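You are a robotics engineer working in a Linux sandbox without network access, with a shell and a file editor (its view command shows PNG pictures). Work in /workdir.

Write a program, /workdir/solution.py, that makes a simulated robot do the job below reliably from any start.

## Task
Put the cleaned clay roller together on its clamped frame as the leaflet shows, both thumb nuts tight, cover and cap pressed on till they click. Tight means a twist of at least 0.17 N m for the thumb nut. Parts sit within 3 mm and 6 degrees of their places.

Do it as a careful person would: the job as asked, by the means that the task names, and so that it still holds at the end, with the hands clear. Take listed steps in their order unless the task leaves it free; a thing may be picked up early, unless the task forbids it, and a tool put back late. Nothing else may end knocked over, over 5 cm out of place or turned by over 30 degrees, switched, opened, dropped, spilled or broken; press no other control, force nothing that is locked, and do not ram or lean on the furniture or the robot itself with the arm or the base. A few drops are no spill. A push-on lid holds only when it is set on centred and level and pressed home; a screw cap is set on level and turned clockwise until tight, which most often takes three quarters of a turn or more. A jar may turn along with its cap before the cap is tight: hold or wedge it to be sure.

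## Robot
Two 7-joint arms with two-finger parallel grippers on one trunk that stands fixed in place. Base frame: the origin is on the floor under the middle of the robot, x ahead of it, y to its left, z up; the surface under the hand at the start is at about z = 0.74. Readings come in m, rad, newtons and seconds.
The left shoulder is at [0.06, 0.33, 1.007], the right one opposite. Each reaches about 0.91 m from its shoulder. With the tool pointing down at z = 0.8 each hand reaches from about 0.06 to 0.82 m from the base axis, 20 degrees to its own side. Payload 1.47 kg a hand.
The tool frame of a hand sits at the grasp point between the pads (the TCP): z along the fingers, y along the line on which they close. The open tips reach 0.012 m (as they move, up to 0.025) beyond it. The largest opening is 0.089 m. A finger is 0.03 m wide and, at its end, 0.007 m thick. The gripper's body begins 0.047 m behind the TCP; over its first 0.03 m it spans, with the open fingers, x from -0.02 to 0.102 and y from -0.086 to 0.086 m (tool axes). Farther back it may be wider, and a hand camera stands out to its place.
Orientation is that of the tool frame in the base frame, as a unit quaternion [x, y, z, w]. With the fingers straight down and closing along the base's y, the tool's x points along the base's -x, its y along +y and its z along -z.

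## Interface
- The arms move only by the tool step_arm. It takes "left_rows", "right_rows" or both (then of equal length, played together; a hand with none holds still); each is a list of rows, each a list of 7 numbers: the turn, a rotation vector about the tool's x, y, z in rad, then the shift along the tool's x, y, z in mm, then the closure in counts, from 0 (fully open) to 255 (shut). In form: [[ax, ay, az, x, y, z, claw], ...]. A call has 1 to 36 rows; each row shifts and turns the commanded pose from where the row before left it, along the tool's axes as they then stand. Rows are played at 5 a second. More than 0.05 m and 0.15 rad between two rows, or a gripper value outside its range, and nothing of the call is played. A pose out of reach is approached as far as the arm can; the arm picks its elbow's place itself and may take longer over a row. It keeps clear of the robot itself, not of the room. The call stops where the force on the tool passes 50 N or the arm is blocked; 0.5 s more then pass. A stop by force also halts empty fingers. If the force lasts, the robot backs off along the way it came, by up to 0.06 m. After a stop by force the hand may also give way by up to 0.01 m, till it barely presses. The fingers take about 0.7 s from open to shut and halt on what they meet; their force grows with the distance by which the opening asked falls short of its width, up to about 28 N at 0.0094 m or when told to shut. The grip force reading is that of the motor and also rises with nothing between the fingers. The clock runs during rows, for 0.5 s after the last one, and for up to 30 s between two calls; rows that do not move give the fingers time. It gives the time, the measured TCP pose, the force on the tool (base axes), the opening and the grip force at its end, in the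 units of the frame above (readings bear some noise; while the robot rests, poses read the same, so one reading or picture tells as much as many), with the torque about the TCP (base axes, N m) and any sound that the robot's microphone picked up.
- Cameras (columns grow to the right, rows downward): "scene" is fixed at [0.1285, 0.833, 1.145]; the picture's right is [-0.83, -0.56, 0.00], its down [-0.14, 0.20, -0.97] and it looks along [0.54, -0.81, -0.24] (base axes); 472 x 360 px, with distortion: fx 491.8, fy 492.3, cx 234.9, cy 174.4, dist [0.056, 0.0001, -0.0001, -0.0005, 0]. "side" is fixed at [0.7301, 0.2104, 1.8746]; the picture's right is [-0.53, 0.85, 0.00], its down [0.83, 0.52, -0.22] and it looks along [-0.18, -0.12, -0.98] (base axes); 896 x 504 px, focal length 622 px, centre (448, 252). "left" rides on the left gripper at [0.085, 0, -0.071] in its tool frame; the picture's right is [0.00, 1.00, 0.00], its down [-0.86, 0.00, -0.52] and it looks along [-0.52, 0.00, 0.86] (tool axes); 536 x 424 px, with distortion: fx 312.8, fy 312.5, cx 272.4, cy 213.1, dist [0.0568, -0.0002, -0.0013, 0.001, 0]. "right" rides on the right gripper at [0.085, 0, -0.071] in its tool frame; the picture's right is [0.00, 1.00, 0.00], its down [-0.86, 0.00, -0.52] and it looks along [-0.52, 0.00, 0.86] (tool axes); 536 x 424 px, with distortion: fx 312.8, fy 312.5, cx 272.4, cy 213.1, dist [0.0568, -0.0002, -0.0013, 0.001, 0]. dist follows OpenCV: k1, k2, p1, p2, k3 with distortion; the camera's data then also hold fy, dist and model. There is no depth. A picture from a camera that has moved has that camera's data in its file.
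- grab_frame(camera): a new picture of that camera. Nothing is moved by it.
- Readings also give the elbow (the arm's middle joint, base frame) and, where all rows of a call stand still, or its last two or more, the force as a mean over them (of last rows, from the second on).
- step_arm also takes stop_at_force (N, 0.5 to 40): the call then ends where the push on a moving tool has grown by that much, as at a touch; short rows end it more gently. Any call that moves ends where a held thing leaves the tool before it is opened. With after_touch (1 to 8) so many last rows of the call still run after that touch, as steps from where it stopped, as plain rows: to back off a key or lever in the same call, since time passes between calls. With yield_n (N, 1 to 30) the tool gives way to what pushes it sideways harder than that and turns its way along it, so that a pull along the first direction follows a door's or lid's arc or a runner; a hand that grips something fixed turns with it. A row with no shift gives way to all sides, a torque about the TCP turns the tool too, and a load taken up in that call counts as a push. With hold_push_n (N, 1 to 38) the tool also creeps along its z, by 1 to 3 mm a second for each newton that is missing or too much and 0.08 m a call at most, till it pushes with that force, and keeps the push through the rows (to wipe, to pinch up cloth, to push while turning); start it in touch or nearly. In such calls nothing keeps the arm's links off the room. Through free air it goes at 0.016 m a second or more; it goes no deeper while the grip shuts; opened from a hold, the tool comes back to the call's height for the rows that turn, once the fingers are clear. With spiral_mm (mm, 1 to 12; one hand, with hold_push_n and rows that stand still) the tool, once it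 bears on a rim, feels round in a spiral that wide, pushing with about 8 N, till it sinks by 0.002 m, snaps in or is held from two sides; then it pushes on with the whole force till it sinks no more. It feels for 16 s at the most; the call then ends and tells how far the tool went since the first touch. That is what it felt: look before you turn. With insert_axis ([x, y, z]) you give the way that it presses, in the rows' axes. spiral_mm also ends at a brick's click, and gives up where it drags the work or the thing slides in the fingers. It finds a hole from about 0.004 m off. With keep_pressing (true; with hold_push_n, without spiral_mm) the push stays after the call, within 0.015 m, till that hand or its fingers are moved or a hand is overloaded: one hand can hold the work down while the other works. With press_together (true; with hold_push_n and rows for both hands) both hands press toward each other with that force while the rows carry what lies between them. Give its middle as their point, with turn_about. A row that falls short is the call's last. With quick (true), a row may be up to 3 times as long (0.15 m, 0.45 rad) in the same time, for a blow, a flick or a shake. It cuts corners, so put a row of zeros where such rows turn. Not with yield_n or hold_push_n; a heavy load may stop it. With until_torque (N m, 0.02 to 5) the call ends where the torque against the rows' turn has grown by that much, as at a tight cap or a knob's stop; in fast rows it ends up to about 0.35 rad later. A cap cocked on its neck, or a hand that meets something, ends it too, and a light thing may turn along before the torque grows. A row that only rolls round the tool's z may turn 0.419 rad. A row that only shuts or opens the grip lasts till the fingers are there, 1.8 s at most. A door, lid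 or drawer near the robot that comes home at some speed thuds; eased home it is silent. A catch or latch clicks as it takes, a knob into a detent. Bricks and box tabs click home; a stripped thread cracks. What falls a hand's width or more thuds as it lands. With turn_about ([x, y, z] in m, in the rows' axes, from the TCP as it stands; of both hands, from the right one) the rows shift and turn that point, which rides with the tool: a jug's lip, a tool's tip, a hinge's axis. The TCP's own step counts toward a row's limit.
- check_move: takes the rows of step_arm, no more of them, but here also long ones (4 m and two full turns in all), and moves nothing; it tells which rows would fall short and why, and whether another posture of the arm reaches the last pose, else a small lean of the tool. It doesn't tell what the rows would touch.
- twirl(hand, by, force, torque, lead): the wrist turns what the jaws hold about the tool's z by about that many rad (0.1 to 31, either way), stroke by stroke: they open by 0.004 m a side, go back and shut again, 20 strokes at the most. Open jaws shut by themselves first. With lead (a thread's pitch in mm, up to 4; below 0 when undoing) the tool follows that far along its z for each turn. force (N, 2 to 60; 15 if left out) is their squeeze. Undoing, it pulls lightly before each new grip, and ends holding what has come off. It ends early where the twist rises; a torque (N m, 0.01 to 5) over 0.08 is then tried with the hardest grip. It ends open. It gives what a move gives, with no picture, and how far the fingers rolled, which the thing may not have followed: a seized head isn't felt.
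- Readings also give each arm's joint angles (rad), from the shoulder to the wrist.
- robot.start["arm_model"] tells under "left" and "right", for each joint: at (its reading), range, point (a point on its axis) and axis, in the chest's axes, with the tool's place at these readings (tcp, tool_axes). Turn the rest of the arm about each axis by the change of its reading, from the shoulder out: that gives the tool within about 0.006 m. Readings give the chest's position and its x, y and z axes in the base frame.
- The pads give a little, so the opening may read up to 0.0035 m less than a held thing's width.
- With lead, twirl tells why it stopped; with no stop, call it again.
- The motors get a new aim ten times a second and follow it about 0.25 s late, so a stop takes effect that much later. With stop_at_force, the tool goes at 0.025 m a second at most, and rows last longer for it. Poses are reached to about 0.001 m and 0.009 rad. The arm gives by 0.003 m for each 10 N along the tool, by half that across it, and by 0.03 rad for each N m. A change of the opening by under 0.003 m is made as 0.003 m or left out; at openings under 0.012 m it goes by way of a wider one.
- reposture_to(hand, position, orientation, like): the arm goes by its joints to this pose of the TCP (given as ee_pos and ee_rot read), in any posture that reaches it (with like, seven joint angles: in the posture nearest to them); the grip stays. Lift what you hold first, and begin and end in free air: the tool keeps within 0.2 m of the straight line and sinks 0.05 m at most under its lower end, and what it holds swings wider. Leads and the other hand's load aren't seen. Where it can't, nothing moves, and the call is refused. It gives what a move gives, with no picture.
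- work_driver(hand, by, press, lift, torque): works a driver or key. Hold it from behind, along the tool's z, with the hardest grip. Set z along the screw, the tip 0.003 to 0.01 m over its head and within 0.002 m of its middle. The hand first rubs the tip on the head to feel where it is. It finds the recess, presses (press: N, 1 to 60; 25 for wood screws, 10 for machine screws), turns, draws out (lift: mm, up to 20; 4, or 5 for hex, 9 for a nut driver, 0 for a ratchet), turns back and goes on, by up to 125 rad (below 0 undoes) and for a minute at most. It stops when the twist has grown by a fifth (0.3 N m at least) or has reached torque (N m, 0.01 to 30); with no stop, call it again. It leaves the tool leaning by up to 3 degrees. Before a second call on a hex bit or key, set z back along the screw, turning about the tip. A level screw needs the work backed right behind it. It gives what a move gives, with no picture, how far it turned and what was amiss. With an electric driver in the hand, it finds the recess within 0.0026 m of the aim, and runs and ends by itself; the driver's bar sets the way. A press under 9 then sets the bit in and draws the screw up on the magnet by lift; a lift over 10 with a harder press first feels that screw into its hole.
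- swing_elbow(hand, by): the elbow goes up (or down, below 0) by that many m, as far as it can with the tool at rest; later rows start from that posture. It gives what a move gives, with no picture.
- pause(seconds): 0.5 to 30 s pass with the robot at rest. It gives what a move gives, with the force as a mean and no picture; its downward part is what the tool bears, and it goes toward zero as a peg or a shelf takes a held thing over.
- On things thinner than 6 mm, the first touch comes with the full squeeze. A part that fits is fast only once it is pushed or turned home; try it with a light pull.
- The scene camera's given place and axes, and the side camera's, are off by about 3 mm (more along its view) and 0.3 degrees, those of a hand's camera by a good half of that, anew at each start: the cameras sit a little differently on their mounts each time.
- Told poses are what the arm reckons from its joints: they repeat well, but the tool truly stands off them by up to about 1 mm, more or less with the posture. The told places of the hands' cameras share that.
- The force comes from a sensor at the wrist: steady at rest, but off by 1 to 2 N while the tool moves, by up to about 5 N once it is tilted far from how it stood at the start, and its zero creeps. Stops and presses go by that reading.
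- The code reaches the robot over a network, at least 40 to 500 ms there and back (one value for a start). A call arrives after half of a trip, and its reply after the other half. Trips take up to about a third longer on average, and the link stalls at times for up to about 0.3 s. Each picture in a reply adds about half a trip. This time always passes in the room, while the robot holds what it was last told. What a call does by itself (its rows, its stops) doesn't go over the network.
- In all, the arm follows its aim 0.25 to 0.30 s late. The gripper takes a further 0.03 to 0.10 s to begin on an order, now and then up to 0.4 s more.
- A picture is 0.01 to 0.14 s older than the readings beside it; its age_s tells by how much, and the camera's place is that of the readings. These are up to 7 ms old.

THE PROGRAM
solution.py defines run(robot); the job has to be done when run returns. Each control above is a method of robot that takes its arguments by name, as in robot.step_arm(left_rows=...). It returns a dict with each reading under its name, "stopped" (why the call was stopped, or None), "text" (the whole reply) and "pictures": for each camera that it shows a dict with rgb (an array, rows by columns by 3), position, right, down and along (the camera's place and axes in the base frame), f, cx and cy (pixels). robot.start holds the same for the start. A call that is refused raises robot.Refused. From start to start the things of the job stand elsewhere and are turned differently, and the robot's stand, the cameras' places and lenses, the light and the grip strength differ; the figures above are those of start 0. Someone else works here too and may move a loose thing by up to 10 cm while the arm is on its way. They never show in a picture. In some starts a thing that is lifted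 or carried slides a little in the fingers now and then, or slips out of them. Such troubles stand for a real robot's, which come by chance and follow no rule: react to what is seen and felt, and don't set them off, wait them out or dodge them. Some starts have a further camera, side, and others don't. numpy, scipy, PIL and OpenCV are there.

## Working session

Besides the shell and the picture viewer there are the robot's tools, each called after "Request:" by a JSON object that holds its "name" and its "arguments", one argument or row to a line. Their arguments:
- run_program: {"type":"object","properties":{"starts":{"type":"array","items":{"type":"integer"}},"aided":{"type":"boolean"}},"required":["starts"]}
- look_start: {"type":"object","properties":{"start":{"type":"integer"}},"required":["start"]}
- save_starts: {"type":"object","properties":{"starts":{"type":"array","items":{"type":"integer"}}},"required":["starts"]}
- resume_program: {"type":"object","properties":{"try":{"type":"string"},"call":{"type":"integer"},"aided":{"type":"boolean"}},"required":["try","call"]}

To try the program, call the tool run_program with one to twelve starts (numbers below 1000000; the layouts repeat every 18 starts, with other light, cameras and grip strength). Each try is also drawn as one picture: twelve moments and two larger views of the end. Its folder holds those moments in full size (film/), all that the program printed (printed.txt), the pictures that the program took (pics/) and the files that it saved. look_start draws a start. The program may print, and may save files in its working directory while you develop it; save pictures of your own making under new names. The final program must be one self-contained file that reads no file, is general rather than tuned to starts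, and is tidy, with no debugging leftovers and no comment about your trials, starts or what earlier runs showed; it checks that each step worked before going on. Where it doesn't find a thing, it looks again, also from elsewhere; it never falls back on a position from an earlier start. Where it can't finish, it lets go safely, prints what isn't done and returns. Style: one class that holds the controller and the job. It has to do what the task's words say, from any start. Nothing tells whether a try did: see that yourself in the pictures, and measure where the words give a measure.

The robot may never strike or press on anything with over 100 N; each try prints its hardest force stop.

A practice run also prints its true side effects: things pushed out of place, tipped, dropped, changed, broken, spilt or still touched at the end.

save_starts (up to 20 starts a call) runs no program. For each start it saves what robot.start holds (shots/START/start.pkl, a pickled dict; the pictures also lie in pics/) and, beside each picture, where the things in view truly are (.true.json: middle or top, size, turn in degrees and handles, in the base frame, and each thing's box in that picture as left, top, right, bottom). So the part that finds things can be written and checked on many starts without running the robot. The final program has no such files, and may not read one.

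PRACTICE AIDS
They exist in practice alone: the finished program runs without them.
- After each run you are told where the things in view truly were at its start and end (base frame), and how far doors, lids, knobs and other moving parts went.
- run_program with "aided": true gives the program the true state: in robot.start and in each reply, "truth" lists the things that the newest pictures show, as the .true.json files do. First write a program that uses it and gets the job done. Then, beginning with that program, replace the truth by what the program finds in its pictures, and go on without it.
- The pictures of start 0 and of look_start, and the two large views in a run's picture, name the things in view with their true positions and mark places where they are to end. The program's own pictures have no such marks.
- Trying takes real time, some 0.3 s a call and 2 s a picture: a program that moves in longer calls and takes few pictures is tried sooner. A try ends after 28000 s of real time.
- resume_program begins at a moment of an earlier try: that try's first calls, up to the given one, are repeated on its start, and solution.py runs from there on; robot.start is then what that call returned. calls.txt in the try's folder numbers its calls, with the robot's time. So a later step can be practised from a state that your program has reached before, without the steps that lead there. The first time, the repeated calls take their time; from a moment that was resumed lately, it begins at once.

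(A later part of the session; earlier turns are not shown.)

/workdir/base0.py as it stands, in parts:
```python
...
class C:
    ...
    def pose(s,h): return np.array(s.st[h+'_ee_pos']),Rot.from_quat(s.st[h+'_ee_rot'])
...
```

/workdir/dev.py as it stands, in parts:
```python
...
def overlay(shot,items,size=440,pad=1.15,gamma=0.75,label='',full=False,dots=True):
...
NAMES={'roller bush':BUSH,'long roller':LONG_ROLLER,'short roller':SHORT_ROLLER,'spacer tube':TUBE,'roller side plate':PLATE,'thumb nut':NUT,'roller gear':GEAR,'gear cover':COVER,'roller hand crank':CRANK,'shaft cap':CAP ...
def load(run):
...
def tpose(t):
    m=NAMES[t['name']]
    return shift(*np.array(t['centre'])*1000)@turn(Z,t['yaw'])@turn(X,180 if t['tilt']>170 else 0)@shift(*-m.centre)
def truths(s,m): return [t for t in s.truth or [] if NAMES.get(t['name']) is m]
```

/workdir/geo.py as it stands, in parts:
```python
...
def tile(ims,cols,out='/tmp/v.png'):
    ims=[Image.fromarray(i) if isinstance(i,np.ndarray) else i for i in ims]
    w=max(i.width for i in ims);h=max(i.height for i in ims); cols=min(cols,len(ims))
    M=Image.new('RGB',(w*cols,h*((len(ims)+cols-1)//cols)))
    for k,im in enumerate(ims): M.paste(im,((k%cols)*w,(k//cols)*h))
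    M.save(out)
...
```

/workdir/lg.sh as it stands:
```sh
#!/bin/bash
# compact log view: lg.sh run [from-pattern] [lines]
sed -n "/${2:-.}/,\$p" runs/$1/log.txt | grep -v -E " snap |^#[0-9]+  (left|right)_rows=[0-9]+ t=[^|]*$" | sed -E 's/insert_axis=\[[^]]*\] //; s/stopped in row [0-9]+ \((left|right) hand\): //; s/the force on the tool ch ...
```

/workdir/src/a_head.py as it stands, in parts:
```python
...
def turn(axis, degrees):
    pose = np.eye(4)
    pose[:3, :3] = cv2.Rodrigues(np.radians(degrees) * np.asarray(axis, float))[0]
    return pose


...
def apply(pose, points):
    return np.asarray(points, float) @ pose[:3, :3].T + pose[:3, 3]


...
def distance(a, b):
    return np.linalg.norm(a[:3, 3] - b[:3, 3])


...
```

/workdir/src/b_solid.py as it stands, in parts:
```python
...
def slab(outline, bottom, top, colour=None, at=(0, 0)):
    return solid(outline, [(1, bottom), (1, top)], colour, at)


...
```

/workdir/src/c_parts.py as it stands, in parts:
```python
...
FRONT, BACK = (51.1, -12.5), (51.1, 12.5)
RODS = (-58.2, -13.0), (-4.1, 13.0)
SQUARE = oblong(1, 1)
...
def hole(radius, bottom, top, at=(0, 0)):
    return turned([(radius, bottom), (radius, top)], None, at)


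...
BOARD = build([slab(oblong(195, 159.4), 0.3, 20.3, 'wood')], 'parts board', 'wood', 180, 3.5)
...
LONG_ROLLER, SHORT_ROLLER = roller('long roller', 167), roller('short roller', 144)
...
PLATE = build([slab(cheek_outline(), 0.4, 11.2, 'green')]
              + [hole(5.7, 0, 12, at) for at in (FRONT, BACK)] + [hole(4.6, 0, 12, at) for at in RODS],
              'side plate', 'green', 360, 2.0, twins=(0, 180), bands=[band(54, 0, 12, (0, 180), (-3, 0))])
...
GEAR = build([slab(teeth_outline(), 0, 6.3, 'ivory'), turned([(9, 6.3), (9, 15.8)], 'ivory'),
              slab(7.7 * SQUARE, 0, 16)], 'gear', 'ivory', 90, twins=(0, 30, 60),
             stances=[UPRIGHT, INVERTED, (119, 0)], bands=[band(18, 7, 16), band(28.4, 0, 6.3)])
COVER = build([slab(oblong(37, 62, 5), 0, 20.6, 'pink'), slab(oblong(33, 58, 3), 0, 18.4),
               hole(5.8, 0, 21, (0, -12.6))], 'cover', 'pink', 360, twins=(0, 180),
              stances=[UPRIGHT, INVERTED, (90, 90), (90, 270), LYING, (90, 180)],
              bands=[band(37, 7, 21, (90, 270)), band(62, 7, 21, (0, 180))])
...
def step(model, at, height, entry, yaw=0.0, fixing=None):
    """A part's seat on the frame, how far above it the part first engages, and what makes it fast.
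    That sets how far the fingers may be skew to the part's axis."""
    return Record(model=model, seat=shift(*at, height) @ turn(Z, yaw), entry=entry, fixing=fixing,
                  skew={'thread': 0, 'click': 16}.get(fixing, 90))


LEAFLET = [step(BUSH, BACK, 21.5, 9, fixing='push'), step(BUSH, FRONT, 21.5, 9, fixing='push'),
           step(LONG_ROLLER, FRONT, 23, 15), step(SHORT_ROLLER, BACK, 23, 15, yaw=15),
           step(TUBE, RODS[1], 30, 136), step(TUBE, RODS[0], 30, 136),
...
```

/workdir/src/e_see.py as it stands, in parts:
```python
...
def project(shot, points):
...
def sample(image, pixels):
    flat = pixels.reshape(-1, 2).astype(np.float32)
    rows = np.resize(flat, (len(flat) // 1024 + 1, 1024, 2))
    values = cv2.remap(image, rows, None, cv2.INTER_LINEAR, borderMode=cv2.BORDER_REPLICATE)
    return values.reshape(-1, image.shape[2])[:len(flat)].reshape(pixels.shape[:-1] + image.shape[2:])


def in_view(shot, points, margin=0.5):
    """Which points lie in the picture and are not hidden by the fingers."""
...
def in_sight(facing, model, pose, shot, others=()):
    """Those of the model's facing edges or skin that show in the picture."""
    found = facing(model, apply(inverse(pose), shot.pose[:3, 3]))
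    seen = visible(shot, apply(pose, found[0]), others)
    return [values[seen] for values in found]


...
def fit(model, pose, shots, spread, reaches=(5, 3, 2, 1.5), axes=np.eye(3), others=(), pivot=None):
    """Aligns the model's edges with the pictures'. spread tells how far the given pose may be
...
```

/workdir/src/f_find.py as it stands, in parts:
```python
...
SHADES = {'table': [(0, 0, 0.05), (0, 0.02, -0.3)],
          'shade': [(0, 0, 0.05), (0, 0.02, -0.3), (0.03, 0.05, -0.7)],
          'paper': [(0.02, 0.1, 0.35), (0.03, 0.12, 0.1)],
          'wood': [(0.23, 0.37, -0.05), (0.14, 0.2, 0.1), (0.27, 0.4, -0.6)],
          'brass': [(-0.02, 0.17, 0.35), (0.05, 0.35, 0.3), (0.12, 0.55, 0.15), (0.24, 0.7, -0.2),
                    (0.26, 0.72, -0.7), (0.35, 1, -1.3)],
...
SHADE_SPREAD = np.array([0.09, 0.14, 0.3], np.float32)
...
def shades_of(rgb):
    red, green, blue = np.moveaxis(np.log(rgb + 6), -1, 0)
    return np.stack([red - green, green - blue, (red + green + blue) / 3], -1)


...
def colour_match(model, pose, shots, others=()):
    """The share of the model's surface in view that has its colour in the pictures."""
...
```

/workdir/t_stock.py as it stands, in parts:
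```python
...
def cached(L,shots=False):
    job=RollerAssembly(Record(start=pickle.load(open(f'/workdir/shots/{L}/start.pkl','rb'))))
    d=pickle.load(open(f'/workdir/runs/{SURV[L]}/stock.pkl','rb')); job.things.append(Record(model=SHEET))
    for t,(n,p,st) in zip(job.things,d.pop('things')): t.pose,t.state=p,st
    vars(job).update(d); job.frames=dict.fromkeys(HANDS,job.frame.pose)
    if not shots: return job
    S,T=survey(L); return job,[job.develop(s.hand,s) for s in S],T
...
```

Request:
{"name": "run_program", "arguments": {
  "starts": [7,17,4,10],
  "aided": true
}}

```text
start 7: the program ran to its end; ended at 1556 s after 542 calls; force stops 0; side effects: none; picture: runs/013_start7/film.png
truly, at the start (base frame, m): roller bush middle [0.557, 0.101, 0.748], turned 157.0 degrees; long roller middle [0.508, 0.167, 0.83], turned -65.0 degrees; roller gear middle [0.419, -0.354, 0.748], turned -41.0 degrees; roller bush middle [0.28, 0.129, 0.748], turned 1.0 degrees; short roller middle [0.48, 0.228, 0.818], turned -65.0 degrees; roller gear middle [0.541, -0.47, 0.748], turned 64.0 degrees; spacer tube middle [0.452, 0.289, 0.815], turned -65.0 degrees; spacer tube middle [0.361, 0.247, 0.815], turned -65.0 degrees; roller side plate middle [0.516, -0.228, 0.746], turned -177.0 degrees; roller hand crank middle [0.627, -0.016, 0.761], turned -73.0 degrees; thumb nut middle [0.379, 0.026, 0.748], turned -177.0 degrees; thumb nut middle [0.469, -0.313, 0.748], turned -9.0 degrees; gear cover middle [0.401, -0.432, 0.75], turned -88.0 degrees; shaft cap middle [0.335, -0.027, 0.748], turned 155.0 degrees; roller parts board middle [0.435, 0.205, 0.76], turned -65.0 degrees; cheek rest middle [0.56, -0.335, 0.746], turned -90.0 degrees
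truly, at the end (base frame, m): roller bush middle [0.508, -0.107, 0.769], turned 75.0 degrees; long roller middle [0.482, -0.107, 0.847], turned 3.0 degrees; roller gear middle [0.482, -0.107, 0.899], turned 3.0 degrees; roller bush middle [0.482, -0.107, 0.769], turned -97.0 degrees; short roller middle [0.508, -0.107, 0.835], turned 106.0 degrees; roller gear middle [0.508, -0.107, 0.899], turned 16.0 degrees; spacer tube middle [0.482, 0.002, 0.824], turned -105.0 degrees; spacer tube middle [0.508, -0.052, 0.824], turned 149.0 degrees; roller side plate middle [0.495, -0.056, 0.885], turned -90.0 degrees; roller hand crank middle [0.627, -0.016, 0.761], turned -73.0 degrees; thumb nut middle [0.508, -0.052, 0.899], turned 130.0 degrees; thumb nut middle [0.482, 0.002, 0.899], turned 115.0 degrees; gear cover middle [0.403, -0.432, 0.75], turned -88.0 degrees; shaft cap middle [0.335, -0.027, 0.748], turned 155.0 degrees; wrapped clay bar middle [0.385, -0.76, 0.749], turned -82.0 degrees; pink mailer left inner wall middle [0.4, -0.872, 0.741], turned to 0.0 degrees (shut 90.0, open 0.0)
truly, parts that move: pink mailer left inner wall turns from 90 (shut) to 0 (open) degrees: 0 at the start, 0 to 0 on the way, 0 at the end
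bush: the bush lies otherwise than planned
bush: no way leads there
bush: the bush lies otherwise than planned
bush: the bush lies otherwise than planned
cover: the cover lies otherwise than planned
cover: the cover is not where it was seen
cover: the cover lies otherwise than planned
cover: the cover does not go in
cover: the cover lies otherwise than planned
cover: the cover lies otherwise than planned
cover: the cover lies otherwise than planned
cover: the cover lies otherwise than planned
cover: the cover is not where it was seen
cover: the cover lies otherwise than planned
cover: the cover is not where it was seen
cover: the cover lies otherwise than planned
Stopped: the cover could not be fitted. Not fitted: cover, crank, cap

start 17: the program ran to its end; ended at 1189 s after 527 calls; force stops 0; side effects: none; picture: runs/013_start17/film.png
truly, at the start (base frame, m): roller bush middle [0.461, 0.338, 0.748], turned -149.0 degrees; long roller middle [0.683, 0.341, 0.83], turned -94.0 degrees; roller gear middle [0.745, -0.049, 0.748], turned -33.0 degrees; roller bush middle [0.775, 0.297, 0.748], turned -123.0 degrees; short roller middle [0.687, 0.408, 0.818], turned -94.0 degrees; roller gear middle [0.516, -0.219, 0.748], turned -82.0 degrees; spacer tube middle [0.692, 0.475, 0.815], turned -94.0 degrees; spacer tube middle [0.592, 0.482, 0.815], turned -94.0 degrees; roller side plate middle [0.681, -0.344, 0.746], turned -166.0 degrees; roller hand crank middle [0.547, -0.092, 0.761], turned -11.0 degrees; thumb nut middle [0.557, 0.162, 0.748], turned 56.0 degrees; thumb nut middle [0.457, 0.256, 0.748], turned -99.0 degrees; gear cover middle [0.806, 0.005, 0.75], turned -1.0 degrees; shaft cap middle [0.442, 0.124, 0.748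], turned -56.0 degrees; roller parts board middle [0.637, 0.409, 0.76], turned -94.0 degrees
truly, at the end (base frame, m): roller bush middle [0.633, 0.043, 0.769], turned 106.0 degrees; long roller middle [0.633, 0.042, 0.847], turned 88.0 degrees; roller gear middle [0.745, -0.049, 0.748], turned -33.0 degrees; roller bush middle [0.657, 0.042, 0.77], turned -123.0 degrees; short roller middle [0.849, 0.51, 0.751], turned 58.0 degrees; roller gear middle [0.516, -0.219, 0.748], turned -82.0 degrees; spacer tube middle [0.691, 0.475, 0.815], turned -94.0 degrees; spacer tube middle [0.591, 0.482, 0.815], turned -94.0 degrees; roller side plate middle [0.681, -0.344, 0.746], turned -166.0 degrees; roller hand crank middle [0.547, -0.092, 0.761], turned -11.0 degrees; thumb nut middle [0.557, 0.162, 0.748], turned 56.0 degrees; thumb nut middle [0.457, 0.256, 0.748], turned -99.0 degrees; gear cover middle [0.806, 0.005, 0.75], turned -1.0 degrees; shaft cap middle [0.442, 0.124, 0.748], turned -56.0 degrees; wrapped clay bar middle [0.535, -0.61, 0.749], turned -82.0 degrees; pink mailer left inner wall middle [0.55, -0.722, 0.741], turned to 0.0 degrees (shut 90.0, open 0.0)
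truly, parts that move: pink mailer left inner wall turns from 90 (shut) to 0 (open) degrees: 0 at the start, 0 to 0 on the way, 0 at the end; pink mailer left front ear turns from 90 (shut) to 0 (open) degrees: -0 at the start, -0 to -0 on the way, -0 at the end
cover: the cover is not where it was seen
short roller: no way leads there
short roller: no way leads there
short roller: no way leads there
short roller: no way leads there
short roller: no way leads there
short roller: no way leads there
short roller: no way leads there
short roller: the short roller is not where it was seen
short roller: the short roller is nowhere to be seen
short roller: the short roller is not where it was seen
short roller: the short roller is nowhere to be seen
short roller: the short roller is nowhere to be seen
Stopped: the short roller could not be fitted. Not fitted: short roller, spacer tube, spacer tube, side plate, thumb nut, thumb nut, gear, gear, cover, crank, cap

start 4: the program ran to its end; ended at 897 s after 464 calls; force stops 0; side effects: none; picture: runs/013_start4/film.png
truly, at the start (base frame, m): roller bush middle [0.515, -0.002, 0.748], turned 115.0 degrees; long roller middle [0.663, 0.325, 0.83], turned -72.0 degrees; roller gear middle [0.438, -0.089, 0.748], turned -129.0 degrees; roller bush middle [0.689, 0.166, 0.748], turned -69.0 degrees; short roller middle [0.643, 0.389, 0.818], turned -72.0 degrees; roller gear middle [0.558, -0.162, 0.748], turned 87.0 degrees; spacer tube middle [0.622, 0.453, 0.815], turned -72.0 degrees; spacer tube middle [0.527, 0.423, 0.815], turned -72.0 degrees; roller side plate middle [0.696, -0.193, 0.758], turned -76.0 degrees; roller hand crank middle [0.517, -0.253, 0.761], turned -47.0 degrees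; thumb nut middle [0.437, -0.15, 0.748], turned 95.0 degrees; thumb nut middle [0.509, 0.186, 0.748], turned -120.0 degrees; gear cover middle [0.422, 0.042, 0.75], turned -130.0 degrees; shaft cap middle [0.432, 0.134, 0.748], turned 120.0 degrees; roller parts board middle [0.596, 0.372, 0.76], turned -72.0 degrees
truly, at the end (base frame, m): roller bush middle [0.608, -0.007, 0.77], turned 176.0 degrees; long roller middle [0.583, -0.007, 0.847], turned -92.0 degrees; roller gear middle [0.438, -0.089, 0.748], turned -129.0 degrees; roller bush middle [0.583, -0.007, 0.769], turned -145.0 degrees; short roller middle [0.643, 0.388, 0.818], turned -80.0 degrees; roller gear middle [0.558, -0.162, 0.748], turned 87.0 degrees; spacer tube middle [0.623, 0.452, 0.815], turned -73.0 degrees; spacer tube middle [0.528, 0.422, 0.815], turned -73.0 degrees; roller side plate middle [0.696, -0.193, 0.758], turned -76.0 degrees; roller hand crank middle [0.517, -0.253, 0.761], turned -47.0 degrees; thumb nut middle [0.437, -0.15, 0.748], turned 95.0 degrees; thumb nut middle [0.509, 0.186, 0.748], turned -120.0 degrees; gear cover middle [0.422, 0.042, 0.75], turned -130.0 degrees; shaft cap middle [0.432, 0.134, 0.748], turned 120.0 degrees; wrapped clay bar middle [0.485, -0.66, 0.749], turned -82.0 degrees; candle packet middle [0.595, -0.66, 0.749], turned -100.0 degrees
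short roller: no way leads there
short roller: no way leads there
short roller: no way leads there
short roller: no way leads there
short roller: no way leads there
short roller: the short roller has slipped out
short roller: no way leads there
short roller: no way leads there
short roller: no way leads there
short roller: no way leads there
short roller: no way leads there
short roller: no way leads there
Stopped: the short roller could not be fitted. Not fitted: short roller, spacer tube, spacer tube, side plate, thumb nut, thumb nut, gear, gear, cover, crank, cap

start 10: the program ran to its end; ended at 966 s after 467 calls; force stops 0; side effects: none; picture: runs/013_start10/film.png
truly, at the start (base frame, m): roller bush middle [0.432, 0.167, 0.748], turned -138.0 degrees; long roller middle [0.696, 0.217, 0.83], turned -94.0 degrees; roller gear middle [0.569, -0.197, 0.748], turned 43.0 degrees; roller bush middle [0.745, 0.445, 0.748], turned -110.0 degrees; short roller middle [0.701, 0.284, 0.818], turned -94.0 degrees; roller gear middle [0.489, -0.122, 0.748], turned -43.0 degrees; spacer tube middle [0.707, 0.351, 0.815], turned -94.0 degrees; spacer tube middle [0.607, 0.358, 0.815], turned -94.0 degrees; roller side plate middle [0.716, -0.19, 0.755], turned 89.0 degrees; roller hand crank middle [0.537, -0.294, 0.761], turned -116.0 degrees; thumb nut middle [0.47, 0.405, 0.748], turned 46.0 degrees; thumb nut middle [0.774, 0.143, 0.748], turned 87.0 degrees; gear cover middle [0.521, -0.049, 0.75], turned 21.0 degrees; shaft cap middle [0.727, 0.028, 0.748], turned -59.0 degrees; roller parts board middle [0.651, 0.285, 0.76], turned -94.0 degrees
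truly, at the end (base frame, m): roller bush middle [0.658, -0.007, 0.77], turned 178.0 degrees; long roller middle [0.633, -0.008, 0.847], turned 179.0 degrees; roller gear middle [0.569, -0.197, 0.748], turned 43.0 degrees; roller bush middle [0.633, -0.008, 0.769], turned -61.0 degrees; short roller middle [0.507, 0.565, 0.751], turned 31.0 degrees; roller gear middle [0.489, -0.122, 0.748], turned -43.0 degrees; spacer tube middle [0.707, 0.351, 0.815], turned -95.0 degrees; spacer tube middle [0.607, 0.358, 0.815], turned -95.0 degrees; roller side plate middle [0.716, -0.19, 0.755], turned 89.0 degrees; roller hand crank middle [0.537, -0.294, 0.761], turned -116.0 degrees; thumb nut middle [0.47, 0.405, 0.748], turned 46.0 degrees; thumb nut middle [0.774, 0.143, 0.748], turned 87.0 degrees; gear cover middle [0.521, -0.049, 0.75], turned 21.0 degrees; shaft cap middle [0.485, 0.071, 0.748], turned -149.0 degrees; wrapped clay bar middle [0.535, -0.66, 0.749], turned -82.0 degrees
bush: the arm was stopped on its way
bush: the bush lies otherwise than planned
bush: the bush lies otherwise than planned
short roller: no way leads there
short roller: no way leads there
short roller: no way leads there
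short roller: no way leads there
short roller: no way leads there
short roller: no way leads there
short roller: no way leads there
short roller: no way leads there
short roller: no way leads there
short roller: the short roller is out of reach
short roller: the short roller is out of reach
short roller: the short roller is out of reach
Stopped: the short roller could not be fitted. Not fitted: short roller, spacer tube, spacer tube, side plate, thumb nut, thumb nut, gear, gear, cover, crank, cap
```

```bash
cd /workdir && ./lg.sh 013_start4 "===== 3 short" 42 | cut -c1-250; echo ......; grep -n -B14 -A12 "slipped out" runs/013_start4/log.txt | grep -v " snap " | cut -c1-240 | head -50
```

```text
===== 3 short roller loose t 277.5
 plan left 2.2 final w 22 tilt [0, 0] yaw [-11, -15] 3s
 examine 0.56 [642.63 389.42 817.74] yaw -71 lean 0
 recheck ERR [-0.37 0.42 -0.26] yaw 1.3 lean 0.1 true tilt 0 foot 6
#126 r9 saf=7 t=289.3 [652.5 387.4 893.8] F [0.0, 0.4, 0.2] w 32.0
 examine 0.56 [642.59 389.33 817.7 ] yaw -74 lean 0
 recheck ERR [-0.41 0.33 -0.3 ] yaw -1.9 lean 0.2 true tilt 0 foot 6
#132 r10 saf=7.0 t=299.1 [652.6 386.9 869.6] F [0.1, 0.3, 0.0] w 32.0
 lower left -0.1
 fit short roller 0.75 d[-1.88 -0.14 0.17] w[-0.04 0.86 -0.84]
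 fit short roller 0.63 d[-1.28 0.13 -1.17] w[-0.08 1.41 0.77]
 inhand ERR [-1.25 0.85 -0.66] yaw 1.0 lean 1.1 true tilt 0 foot 45
#140 swing_elbow by=0.2 t=311.4 [652.4 388.1 909.1] F [0.1, 0.3, -3.0] w 21.6 q [-16, 27, 13, 91, -6, 63, -14] | left hand out of reach, approached as far as the arm can: row 1
#144 reposture_to t=319.0 [ 429.9 619.7 1060. ] F [0.2, 0.2, -3.2] w 21.6 q [-34, -2, -4, 104, 0, 78, 0]
 !! install no way leads there
 fit short roller 0.76 d[-0.29 -0.03 0.22] w[ 0.01 0.13 -0.22]
 fit short roller 0.80 d[ 5.45 -0. -2.16] w[ 0.01 -1.28 -0.16]
 inhand ERR [-1.53 0.45 -0.99] yaw 1.5 lean 0.5 true tilt 0 foot 51
#150 r10 saf=5 t=330.9 [654.6 386.7 869.4] F [0.0, 0.6, -2.5] w 21.6
 lower left 0.3
===== 3 short roller loose t 334.8
 plan left 2.2 final w 22 tilt [0, 0] yaw [-12, -15] 1s
 examine 0.58 [642.84 389.52 817.01] yaw -72 lean 0
 recheck ERR [-0.16 0.52 -0.99] yaw 0.6 lean 0.3 true tilt 0 foot 6
#157 r9 saf=7 t=342.4 [651.8 388.1 893.7] F [0.0, 0.4, 0.2] w 32.4
 examine 0.57 [642.55 389.65 816.91] yaw -76 lean 0
 recheck ERR [-0.45 0.65 -1.09] yaw -2.5 lean 0.5 true tilt 0 foot 6
#162 r10 saf=7.0 t=350.6 [652. 387.2 869.3] F [0.0, 0.4, 0.3] w 32.4
 lower left 0.4
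 fit short roller 0.77 d[-1.59 0.07 0.06] w[ 0.36 0.82 -0.58]
 fit short roller 0.63 d[-4.01 0.27 1.92] w[0.22 1.76 1.27]
 inhand ERR [-1.69 0.67 -1.21] yaw 0.5 lean 1.1 true tilt 0 foot 45
#166 swing_elbow by=0.2 t=356.2 [651.7 387.2 908.5] F [-0.1, 0.5, -3.0] w 21.6 q [-17, 27, 14, 91, -7, 63, -14] | left hand out of reach, approached as far as the arm can: row 1
#170 reposture_to t=363.8 [ 429.5 620. 1059.8] F [-0.1, 0.2, -2.8] w 21.6 q [-34, -2, -4, 104, 0, 78, 0]
 !! install no way leads there
 fit short roller 0.77 d[-0.33 -0.03 0.17] w[ 0.02 0.16 -0.31]
 fit short roller 0.77 d[ 3.83 -0.02 -1.4 ] w[ 0.04 -0.77 -0.4 ]
 inhand ERR [-1.96 0.89 -1.29] yaw 1.3 lean 1.0 true tilt 0 foot 51
#178 r10 saf=5 t=379.0 [653.8 387.3 869.4] F [-0.1, 0.2, -2.6] w 21.6
 lower left 0.9
===== 3 short roller loose t 382.9
 plan left 2.2 final w 22 tilt [0, 0] yaw [-13, -15] 2s
......
416-      examine 0.53 [642.91 390.29 816.52] yaw -77 lean 1
417-  recheck ERR [-0.09  0.29 -1.48] yaw -3.0 lean 1.0 true tilt 0 foot 6
418-#274  left_rows=9 stop_at_force=7 t=543.3 [651.1 387.8 892.9] F [-0.1, 0.3, 0.4] T [-0.03, -0.01, 0.0] w 32.0
420-      examine 0.55 [642.41 390.19 816.46] yaw -72 lean 1
421-  recheck ERR [-0.59  0.19 -1.54] yaw 2.3 lean 1.1 true tilt 0 foot 6
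422-#276  left_rows=4 t=545.4 [651.8 388.2 890.1] F [-0.1, 0.3, 0.2] T [-0.04, 0.0, -0.01] w 32.0
423-#277  left_rows=4 t=547.0 [651.8 388.4 891.1] F [-0.2, 0.5, 0.0] T [-0.06, -0.03, 0.0] w 32.0
424-#278  left_rows=10 stop_at_force=7.0 t=549.9 [651.5 388.2 868.4] F [-0.2, 0.5, 0.3] T [-0.06, -0.02, 0.0] w 32.0
425-  lower left -0.1
426-#279  left_rows=1 t=551.2 [651.5 388.1 868.5] F [-0.2, 0.2, 0.4] T [-0.03, -0.01, 0.0] w 21.6
427-#280  left_rows=10 t=553.5 [651.1 387.9 904.1] F [-0.2, 0.4, -2.5] T [-0.06, -0.02, 0.0] w 9.7 | stopped in row 7 (left hand): the held thing left the tool; the commanded pose is now the measured one
429:  !! inspect_load the short roller has slipped out
430-#282  left_rows=1 t=555.1 [651.1 387.9 903.9] F [-0.3, 0.5, 0.2] T [-0.06, -0.03, 0.0] w 32.4
431-#283  left_rows=9 t=557.7 [650.8 388.1 938.6] F [0.0, 0.3, 0.3] T [-0.04, 0.0, -0.01] w 32.4
432-===== 3 short roller lost t 557.7
433-#285  left_rows=21 t=563.0 [ 644.   426.  1005.5] F [-0.1, 0.2, 0.1] T [0.0, -0.01, 0.01] w 32.4 q [-41, 35, 30, 71, 14, 86, -105]
435-  found short roller [643.27 389.71 746.02] ERR [ 0.26 -0.45  0.02] yaw 0.0 lean 0.1 true tilt 0 foot 6
436-  plan left 2.2 final w 22 tilt [0, 0] yaw [-102, -15] 1s
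437-#287  left_rows=1 t=566.2 [ 643.9  425.9 1005.4] F [-0.1, 0.2, 0.1] T [0.0, -0.01, 0.0] w 32.4
438-#289  left_rows=10 t=569.3 [641.  379.7 930.8] F [-0.2, 0.4, 0.1] T [-0.06, -0.02, -0.01] w 32.4
440-      examine 0.45 [643.17 389.51 818.01] yaw -70 lean 0
441-  recheck ERR [ 0.17 -0.49  0.01] yaw 1.7 lean 0.1 true tilt 0 foot 6
```

```bash
cd /workdir && grep -n "left the tool" runs/013_*/log.txt | sed -E 's/; the commanded.*//' | cut -c1-260; echo; grep -h -A22 "left the tool" runs/013_start10/log.txt | grep -v " snap " | sed -E 's/ T \[[^]]*\]//; s/; the commanded.*//' | cut -c1-200 | head -24; echo; grep -h "inhand" runs/013_*/log.txt | awk '{gsub(/[\[\]]/," "); if ($3*$3+$4*$4+$5*$5>6) print}' | head -40
```

```text
runs/013_start10/log.txt:159:#104  left_rows=36 t=250.9 [740.  448.8 888.4] F [0.6, 0.5, -0.4] T [-0.08, 0.09, -0.05] w 0.0 q [-18, 46, 6, 65, 11, 65, 101] | heard: thud stopped in row 7 (left hand): the held thing left the tool
runs/013_start10/log.txt:722:#429  left_rows=24 t=875.8 [ 502.5  531.5 1067.4] F [0.3, -0.6, -0.8] T [0.07, 0.05, 0.0] w 0.0 q [-27, 1, 2, 99, 0, 79, -6] | heard: thud, thud stopped in row 16 (left hand): the held thing left the tool
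runs/013_start4/log.txt:427:#280  left_rows=10 t=553.5 [651.1 387.9 904.1] F [-0.2, 0.4, -2.5] T [-0.06, -0.02, 0.0] w 9.7 | stopped in row 7 (left hand): the held thing left the tool

#104  left_rows=36 t=250.9 [740.  448.8 888.4] F [0.6, 0.5, -0.4] w 0.0 q [-18, 46, 6, 65, 11, 65, 101] | heard: thud stopped in row 7 (left hand): the held thing left the tool
  !! install the arm was stopped on its way
#105  left_rows=1 t=252.3 [739.7 449.1 888.3] F [0.6, 0.5, -0.4] w 30.1
#106  left_rows=9 t=254.9 [739.4 449.1 923.5] F [0.4, 0.5, -0.3] w 30.1
===== 1 bush lost t 254.9
#108  left_rows=36 t=263.2 [680.3 461.7 998.2] F [0.9, 1.1, -0.4] w 30.1 q [-42, 50, 43, 51, -3, 92, -82]
#109  left_rows=10 t=266.0 [ 674.4  463.3 1005.9] F [1.1, 1.2, -0.1] w 30.1
  found bush [698.41 422.29 740.01] ERR [ 0.41 -0.73  0.51] yaw 0.0 lean 0.1 true tilt 180 foot 0
  plan left 4.7 final w 19 tilt [15, 15] yaw [90, 180] 5s
#111  left_rows=1 t=272.1 [ 674.4  463.3 1006. ] F [1.1, 1.2, -0.2] w 30.1
#113  left_rows=36 t=280.5 [698.7 428.5 835. ] F [0.0, 0.7, 0.0] w 30.1 q [-19, 45, 9, 74, 10, 65, 70]
#114  left_rows=5 t=282.3 [698.9 429.1 832.9] F [0.6, 0.4, 0.0] w 30.1
      examine 0.25 [698.61 425.7  748.51] yaw 0 lean 0
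      examine 0.31 [698.15 423.67 748.46] yaw 0 lean 180
      examine 0.11 [612.14 328.52 768.79] yaw 0 lean 0
      examine 0.25 [698.57 425.67 748.51] yaw 0 lean 0
      examine 0.10 [670.65 243.91 768.83] yaw 0 lean 0
      examine 0.25 [698.61 425.66 748.51] yaw -0 lean 0
      examine 0.31 [698.39 424.39 748.52] yaw -0 lean 180
      examine 0.09 [610.5  328.98 768.79] yaw 0 lean 180
      examine 0.04 [594.35 300.64 768.75] yaw 0 lean 180
--
#429  left_rows=24 t=875.8 [ 502.5  531.5 1067.4] F [0.3, -0.6, -0.8] w 0.0 q [-27, 1, 2, 99, 0, 79, -6] | heard: thud, thud stopped in row 16 (left hand): the held thing left the tool
#430  left_rows=4 t=877.4 [ 502.5  531.6 1067.3] F [0.2, -0.3, -0.4] w 0.0

  inhand ERR   2.81 -1.38  2.03  yaw 0.0 lean 72.0 true tilt 75 foot 34
  inhand ERR  -0.78 -0.52  3.28  yaw 0.0 lean 2.3 true tilt 3 foot 48
  inhand ERR  -1.22  1.43 -1.97  yaw 1.1 lean 1.2 true tilt 1 foot 47
  inhand ERR  -1.38  1.   -1.94  yaw 0.7 lean 1.0 true tilt 0 foot 45
  inhand ERR  -1.29  1.37 -1.71  yaw 1.4 lean 0.8 true tilt 1 foot 51
  inhand ERR  -0.67  1.69 -2.19  yaw 0.7 lean 1.1 true tilt 0 foot 46
  inhand ERR  -2.74  1.35 -2.73  yaw 1.8 lean 1.8 true tilt 0 foot 45
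  inhand ERR  -2.69  1.48 -3.26  yaw 1.8 lean 0.2 true tilt 2 foot 52
  inhand ERR  -1.57  1.25 -2.23  yaw -0.2 lean 1.3 true tilt 0 foot 46
  inhand ERR  -1.37  1.47 -2.39  yaw 0.6 lean 0.2 true tilt 1 foot 49
  inhand ERR  -0.39  1.27 -2.49  yaw 0.6 lean 1.5 true tilt 0 foot 45
  inhand ERR  -0.63  2.07 -1.77  yaw -0.2 lean 0.4 true tilt 1 foot 52
  inhand ERR  -0.44  2.26 -2.68  yaw 1.4 lean 1.5 true tilt 0 foot 45
  inhand ERR   0.25  1.65 -2.22  yaw 1.0 lean 0.5 true tilt 1 foot 51
  inhand ERR   0.49  1.94 -2.25  yaw 1.3 lean 1.7 true tilt 1 foot 45
  inhand ERR   0.48  2.19 -2.31  yaw 1.0 lean 0.2 true tilt 2 foot 52
  inhand ERR  -2.67  1.63 -2.33  yaw 2.1 lean 1.8 true tilt 0 foot 45
  inhand ERR  -2.34  1.86 -2.48  yaw 1.2 lean 0.2 true tilt 1 foot 52
  inhand ERR  -1.76  1.18 -2.16  yaw 1.2 lean 1.5 true tilt 0 foot 46
  inhand ERR  -2.44  1.71 -2.93  yaw 1.0 lean 0.1 true tilt 1 foot 50
  inhand ERR  -1.96  0.89 -1.29  yaw 1.3 lean 1.0 true tilt 0 foot 51
  inhand ERR  -2.42  0.63 -1.76  yaw -0.4 lean 0.9 true tilt 0 foot 50
  inhand ERR   1.    2.35 -2.9   yaw 0.4 lean 1.2 true tilt 1 foot 49
  inhand ERR  -2.47  0.46 -2.4   yaw -1.3 lean 1.3 true tilt 0 foot 45
  inhand ERR  -2.27  0.56 -1.63  yaw -0.3 lean 0.4 true tilt 1 foot 51
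  inhand ERR   0.27  2.13 -1.78  yaw 2.0 lean 1.3 true tilt 0 foot 45
  inhand ERR   0.72  2.02 -1.86  yaw 0.3 lean 1.1 true tilt 0 foot 51
  inhand ERR  -2.02  0.37 -2.02  yaw -1.7 lean 1.4 true tilt 0 foot 46
  inhand ERR  -2.05  0.81 -1.98  yaw -1.4 lean 0.6 true tilt 1 foot 52
  inhand ERR  -1.81  1.16 -1.83  yaw -1.0 lean 1.3 true tilt 0 foot 46
  inhand ERR  -1.65  0.75 -1.83  yaw -0.7 lean 0.7 true tilt 1 foot 46
  inhand ERR  -3.52 -0.53 -3.03  yaw 0.0 lean 174.0 true tilt 179 foot 43
  inhand ERR  -3.36 -1.21 -2.31  yaw 0.0 lean 175.4 true tilt 180 foot 41
  inhand ERR   0.56  0.43 -3.44  yaw 0.0 lean 105.3 true tilt 110 foot 45
  inhand ERR  -0.69 -1.72 -1.85  yaw 0.1 lean 2.7 true tilt 1 foot 40
```

```bash
cd /workdir && grep -E "=====|!!|lower left|found" runs/013_start17/log.txt | cut -c1-120 | sed -n '1,8p;44,62p'; ./lg.sh 013_start7 "===== 11 cover" 400 | grep -v -E "^ fit|^#.*saf=7 " | awk '/examine/{c++; if(c>2) next} !/examine/{c=0} {print}' | cut -c1-190 | head -70
```

```text
  found short roller [686.58 406.76 745.92] ERR [-0.2  -1.27 -0.08] yaw -1.1 lean 0.2 true tilt 0 foot 6
  found gear [744.37 -50.55 740.  ] ERR [-0.64 -1.56  0.  ] yaw -0.9 lean 0.1 true tilt 0 foot 0
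===== 11 cover loose t 279.0
  !! recheck the cover is not where it was seen
===== 0 bush loose t 303.7
  lower left 0.3
  lower left 4.4
===== 1 bush loose t 358.8
  !! recheck the short roller is not where it was seen
===== 3 short roller lost t 873.9
  !! search the short roller is nowhere to be seen
===== 3 short roller lost t 962.1
  found short roller [780.34 539.92 752.8 ] ERR [-6.81 -6.88  0.12] yaw 1.3 lean 91.3 true tilt 90 foot -2
  !! recheck the short roller is not where it was seen
===== 3 short roller lost t 994.1
  !! search the short roller is nowhere to be seen
===== 3 short roller lost t 1084.2
  !! search the short roller is nowhere to be seen
===== 11 cover loose t 1035.3
 plan right 0.3 final w 37 tilt [0, 0] yaw [2, 0] 0s
 examine 0.39 [ 400.71 -432.26 750.12] yaw 92 lean 0
 examine 0.26 [ 400.77 -432.22 750.16] yaw -88 lean 180
 !! recheck the cover lies otherwise than planned
===== 11 cover loose t 1041.0
 plan right 1.2 final w 37 tilt [0, 0] yaw [2, -180] 0s
 examine 0.39 [ 400.65 -432.29 750.01] yaw 92 lean 0
 examine 0.28 [ 400.68 -432.29 750.05] yaw -88 lean 180
 recheck ERR [-0.25 -0.21 0.19] yaw 179.8 lean 0.1 true tilt 0 foot 0
 examine 0.28 [ 400.55 -432.2 749.96] yaw -88 lean 0
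 examine 0.20 [ 400.67 -432.21 750.06] yaw -88 lean 180
 !! recheck the cover is not where it was seen
===== 11 cover lost t 1049.6
 found cover [ 400.05 -432.27 771.21] ERR [ 9.32 -0.51 20.5 ] yaw -3.7 lean 93.9 true tilt 0 foot 0
 plan right 0.3 stop [ 338.5 -117.2 771. ] lean 90 w 37 tilt [7, 0] yaw [-1, -90] 46s
 examine 0.19 [ 413.16 -433.87 768.43] yaw 92 lean 93
 examine 0.12 [ 416.17 -431.02 768.54] yaw -94 lean 79
 !! recheck the cover lies otherwise than planned
===== 11 cover loose t 1126.6
 plan right 1.2 final w 37 tilt [0, 0] yaw [2, -180] 0s
 examine 0.39 [ 400.65 -432.21 750.02] yaw 92 lean 0
 examine 0.27 [ 400.58 -432.22 749.98] yaw -88 lean 180
 recheck ERR [-0.37 -0.25 0.05] yaw 179.7 lean 0.1 true tilt 0 foot 0
 examine 0.31 [ 400.63 -432.15 749.91] yaw 92 lean 0
 examine 0.22 [ 400.9 -432.18 750.04] yaw -88 lean 180
 recheck ERR [-0.37 -0.15 -0.09] yaw 179.7 lean 0.2 true tilt 0 foot 0
#412 r10 saf=7.0 t=1141.4 [ 399.7 -431.9 772. ] F [-0.1, -0.4, 0.5] w 45.9
 lower left 0.3
 inhand ERR [-0.03 0.22 -0.35] yaw 179.9 lean 1.0 true tilt 0 foot 39
 inhand ERR [ 0.17 -0.32 -0.94] yaw -179.9 lean 1.9 true tilt 2 foot 211
#425 r18 saf=7.0 t=1166.0 [ 494.3 -106.6 944.3] F [-0.3, -0.2, 1.1] w 36.6 | TOUCH
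 lower left 24.2
#426 r3 hold_push_n=12 spiral_mm=3 t=1183.3 [ 493.4 -103.2 944.4] F [-1.4, -2.8, 8.7] w 36.6 | the right tool went since the first touch: [-0.0012, 0.0035, -0.0001]
#427 r11 saf=7.0 t=1184.8 [ 493.2 -103. 944.5] F [0.3, 0.2, 1.1] w 36.6 | TOUCH
 lower left 24.4
#428 r36 hold_push_n=6 t=1192.6 [ 493.6 -103.1 944.5] F [-0.3, -0.3, 6.6] w 36.6
#429 r11 saf=7.0 t=1194.1 [ 493.9 -102.8 944.5] F [0.1, -0.4, 0.9] w 36.6 | TOUCH
 lower left 24.4
#430 r3 hold_push_n=12 spiral_mm=4 t=1211.3 [ 493.9 -104. 944.5] F [1.1, 0.9, 7.4] w 36.6 | the right tool went since the first touch: [0.0, -0.001, -0.0001]
#431 r11 saf=7.0 t=1212.8 [ 493.4 -104.4 944.6] F [0.1, 0.1, 0.6] w 36.6 | TOUCH
 lower left 24.5
#432 r36 hold_push_n=6 t=1220.6 [ 492.6 -104.8 944.5] F [-0.5, 0.4, 5.2] w 36.6
#433 r11 saf=7.0 t=1222.1 [ 492.9 -104.7 944.5] F [0.0, -0.3, 0.7] w 36.6 | TOUCH
 lower left 24.4
 inhand ERR [ 0.32 0.05 -0.63] yaw -179.7 lean 0.4 true tilt 1 foot 212
#441 r18 saf=7.0 t=1233.3 [ 495.4 -107. 944.5] F [0.0, -0.1, 1.2] w 36.6 | TOUCH
 lower left 24.1
#442 r3 hold_push_n=12 spiral_mm=3 t=1250.6 [ 493.1 -108.4 944.5] F [2.2, -2.3, 8.4] w 36.6 | the right tool went since the first touch: [-0.0022, -0.001, 0.0001]
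#443 r11 saf=7.0 t=1252.0 [ 493.1 -107.6 944.5] F [0.0, -0.1, 0.6] w 36.6 | TOUCH
 lower left 24.1
#444 r36 hold_push_n=6 t=1259.9 [ 494.2 -107.6 944.3] F [-0.3, -0.3, 5.3] w 36.6
#445 r11 saf=7.0 t=1261.3 [ 493.7 -107.5 944.4] F [0.2, -0.6, 0.9] w 36.6 | TOUCH
 lower left 24.0
#446 r3 hold_push_n=12 spiral_mm=4 t=1278.5 [ 493.6 -108.4 944.4] F [1.9, -0.1, 7.2] w 36.6 | the right tool went since the first touch: [-0.0004, -0.0009, 0.0]
#447 r11 saf=7.0 t=1279.9 [ 493. -108.9 944.4] F [0.1, 0.0, 1.3] w 36.6 | TOUCH
 lower left 24.0
#448 r36 hold_push_n=6 t=1287.8 [ 492.9 -109.6 944.5] F [0.3, 0.1, 5.8] w 36.6
#449 r11 saf=7.0 t=1289.2 [ 492.8 -109.5 944.5] F [-0.5, -0.7, 0.9] w 36.6 | TOUCH
 lower left 24.1
 inhand ERR [ 0.44 0.34 -0.49] yaw -179.9 lean 0.1 true tilt 1 foot 213
#457 r17 saf=7.0 t=1300.3 [ 494.1 -107.2 944.4] F [0.7, -0.5, 0.8] w 36.6 | TOUCH
 lower left 24.0
#458 r3 hold_push_n=12 spiral_mm=3 t=1317.6 [ 493. -108.5 944.3] F [3.1, -2.0, 9.1] w 36.6 | the right tool went since the first touch: [-0.002, -0.0019, 0.0]
#459 r11 saf=7.0 t=1319.0 [ 493.4 -107.8 944.3] F [0.0, 0.1, 1.1] w 36.6 | TOUCH
 lower left 23.9
#460 r36 hold_push_n=6 t=1326.9 [ 494. -107.5 944.6] F [-0.2, -0.3, 7.1] w 36.6
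#461 r11 saf=7.0 t=1328.4 [ 493.1 -107.6 944.5] F [0.1, 0.4, 0.9] w 36.6 | TOUCH
 lower left 24.1
#462 r3 hold_push_n=12 spiral_mm=4 t=1345.6 [ 493.4 -107.7 944.4] F [0.4, 0.3, 9.4] w 36.6 | the right tool went since the first touch: [-0.0005, -0.0004, 0.0]
```

```bash
cd /workdir && cat > /tmp/t.py <<'EOF'
import sys; sys.path.insert(0,'/workdir')
from dev import *
ims=[]
for run,n in (('013_start7',6),('013_start17',2),('009_start9',2)):
  S=load(run)
  for k,s in [(k,s) for k,s in enumerate(S) if s.tag=='cover' and truths(s,COVER)][:n]:
    t=truths(s,COVER)[0]; P=tpose(t)
    P,sup=fit(COVER,P,[s],(1,1,.5,.2,.2,2)); Q,sup2=fit(COVER,P@turn(Z,180),[s],(1,1,.5,.2,.2,2))
    p,c=in_sight(facing_skin,COVER,P,s); sh=shades_of(sample(s.rgb,project(s,apply(P,p))))-s.grey
    print(run,k,s.grey.round(2),np.percentile(sh,[20,50,80],axis=0).round(2).tolist() if len(sh) else '')
    ims.append(overlay(s,[(COVER,P)],size=300,pad=1.3,gamma=1,label=f'{k} {sup:.2f}/{sup2:.2f} c{colour_match(COVER,P,[s]):.2f}'))
tile(ims,5)
EOF
python3 /tmp/t.py
```

```text
013_start7 77 [0.05 0.07 5.13] [[0.72, -0.36, -0.81], [0.83, -0.33, -0.64], [0.9, -0.3, -0.12]]
013_start7 78 [0.05 0.07 5.1 ] [[0.73, -0.36, -0.82], [0.83, -0.33, -0.63], [0.9, -0.3, -0.1]]
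013_start7 79 [0.05 0.07 5.06] [[0.75, -0.36, -1.11], [0.81, -0.31, -0.92], [0.89, -0.27, -0.4]]
013_start7 80 [0.05 0.07 5.17] [[0.36, -0.23, 0.07], [0.4, -0.21, 0.11], [0.43, -0.2, 0.13]]
013_start7 81 [0.05 0.07 5.2 ] [[0.49, -0.26, -0.05], [0.54, -0.25, -0.01], [0.56, -0.23, 0.03]]
013_start7 82 [0.05 0.07 5.07] [[0.34, -0.21, 0.09], [0.35, -0.2, 0.14], [0.39, -0.19, 0.16]]
013_start17 26 [0.09 0.07 4.75] [[0.74, -0.33, -0.57], [0.79, -0.32, -0.42], [0.84, -0.3, -0.31]]
009_start9 63 [0.04 0.05 4.86] [[0.69, -0.36, -0.25], [0.72, -0.33, -0.16], [0.77, -0.3, 0.04]]
009_start9 64 [0.04 0.05 4.8 ] [[0.67, -0.36, -0.48], [0.72, -0.31, -0.32], [0.77, -0.27, -0.12]]
```

View /tmp/v.png

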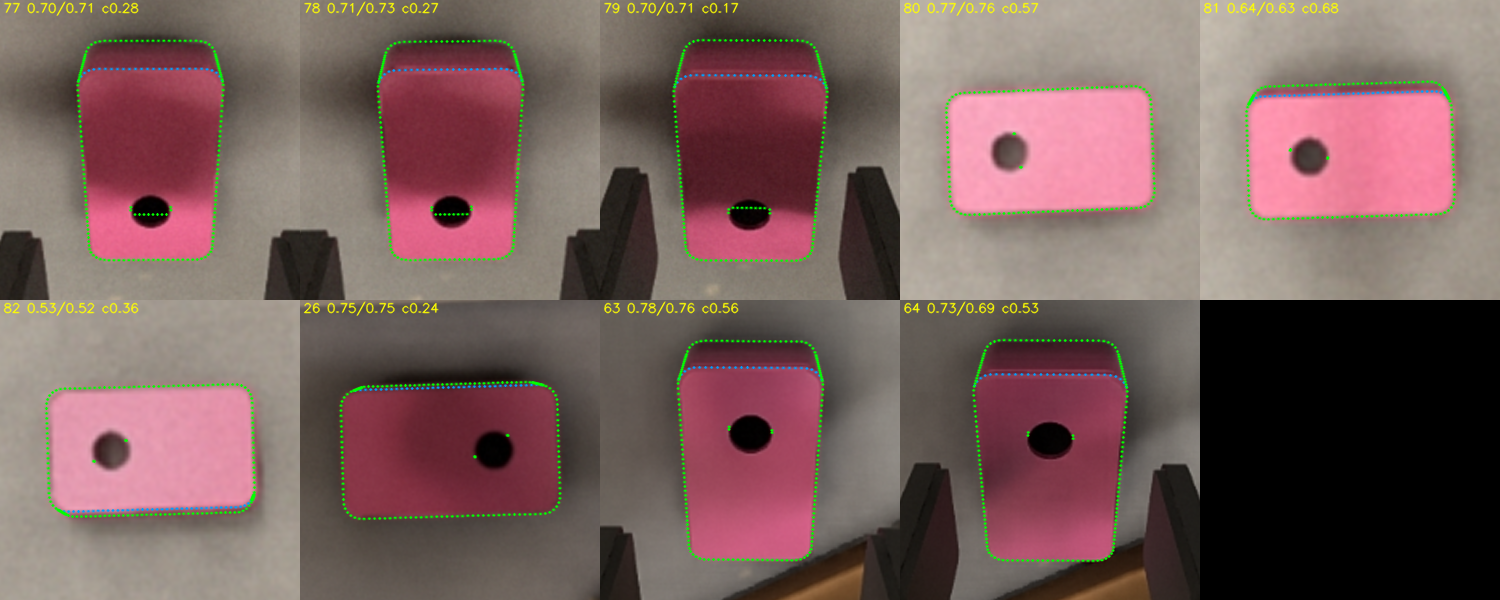

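```bash
cd /workdir && python3 - <<'EOF'
s=open('src/c_parts.py').read()
s=s.replace("[hole(5.7, 0, 12, at) for at in (FRONT, BACK)] + [hole(4.6, 0, 12, at) for at in RODS]","[hole(5.7, 0.4, 11.2, at) for at in (FRONT, BACK)] + [hole(4.6, 0.4, 11.2, at) for at in RODS]")
s=s.replace("slab(7.7 * SQUARE, 0, 16)","slab(7.7 * SQUARE, 0, 15.8)").replace("hole(5.8, 0, 21, (0, -12.6))","hole(5.8, 18.3, 20.6, (0, -12.6))")
s=s.replace("step(SHORT_ROLLER, BACK, 23, 15, yaw=15)","step(SHORT_ROLLER, BACK, 23, 165, yaw=15)")
open('src/c_parts.py','w').write(s)
EOF
cat > colstat2.py <<'EOF'
from t_stock import *
from collections import defaultdict
D=defaultdict(list); R=[]
def take(s,T,close):
    items=[(NAMES[t['name']],tpose(t),t) for t in T if t['name'] in NAMES and t['tilt'] in (0,180) and NAMES[t['name']] is not BOARD]
    for m,P,t in items:
        d=np.linalg.norm(P[:3,3]-s.pose[:3,3])
        if close and (d>260 or P[2,3]>765) or in_view(s,apply(P,m.coarse)).mean()<.7: continue
        oth=[(a,b) for a,b,_ in items if b is not P and distance(b,P)<200]
        Q,sup=fit(m,P,[s],(1.5,1.5,.3,.1,.1,1),others=oth)
        if sup<.45: continue
        p,c=in_sight(facing_skin,m,Q,s,oth); sh=shades_of(sample(s.rgb,project(s,apply(Q,p))))-s.grey
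        for col in set(c): D[col].append((close,m.name,sh[c==col]))
for L in range(18):
    job,S,T=cached(L,True)
    for s in S: take(s,T,False)
for run in sys.argv[1:]:
    for s in load(run)[10:]: take(s,s.truth or [],True)
pickle.dump(dict(D),open('shades.pkl','wb'))
EOF
python3 colstat2.py 009_start9 013_start7 013_start17 013_start4 013_start10; cat > /tmp/t.py <<'EOF'
import sys; sys.path.insert(0,'/workdir')
from dev import *
D=pickle.load(open('/workdir/shades.pkl','rb')); ims=[]
def like(sh,cs): return np.exp(-.5*np.min(np.sum(((sh[:,None]-np.array(cs))/SHADE_SPREAD)**2,-1),-1))
for col,l in D.items():
    for close in (False,True):
        v=[like(sh,SHADES[col]).mean() for c,n,sh in l if c==close and len(sh)>10]
        if v: print(col,close,len(v),np.percentile(v,[0,10,50,90]).round(2))
    for ch,(lo,hi) in enumerate(((-.6,1.1),(-.6,1.5))):
        im=np.full((250,250,3),255,np.uint8)
        for close,c in ((False,(0,0,255)),(True,(255,0,0))):
            a=[sh[::6] for cl,n,sh in l if cl==close]
            if a:
              a=np.concatenate(a); x=((a[:,ch]-lo)/(hi-lo)*250).astype(int).clip(0,249); y=((0.8-a[:,2])/3.8*250).astype(int).clip(0,249); im[y,x]=c
        for q in SHADES[col]: cv2.circle(im,(int((q[ch]-lo)/(hi-lo)*250),int((0.8-q[2])/3.8*250)),5,(0,160,0),2)
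        for z in (0,-1,-2): cv2.putText(im,str(z),(0,int((0.8-z)/3.8*250)),0,.35,(0,0,0))
        for z in (0,.5,1): cv2.putText(im,str(z),(int((z-lo)/(hi-lo)*250),245),0,.35,(0,0,0))
        cv2.putText(im,col+(' r/g',' g/b')[ch],(3,12),0,.45,(0,0,0)); im[:,-1]=0; im[-1]=0; ims.append(im)
tile(ims,6)
EOF
python3 /tmp/t.py
```

```text
brass False 204 [0.2  0.5  0.65 0.8 ]
brass True 73 [0.   0.37 0.53 0.76]
black False 100 [0.15 0.41 0.73 0.86]
black True 80 [0.23 0.39 0.53 0.81]
steel False 117 [0.46 0.71 0.78 0.86]
steel True 68 [0.22 0.52 0.72 0.78]
ivory False 95 [0.71 0.77 0.83 0.89]
ivory True 23 [0.53 0.66 0.77 0.86]
brown False 55 [0.35 0.59 0.7  0.82]
brown True 5 [0.36 0.41 0.66 0.66]
green False 29 [0.69 0.82 0.87 0.9 ]
green True 6 [0.7  0.71 0.73 0.76]
pink False 50 [0.49 0.59 0.77 0.89]
pink True 29 [0.17 0.19 0.3  0.74]
```

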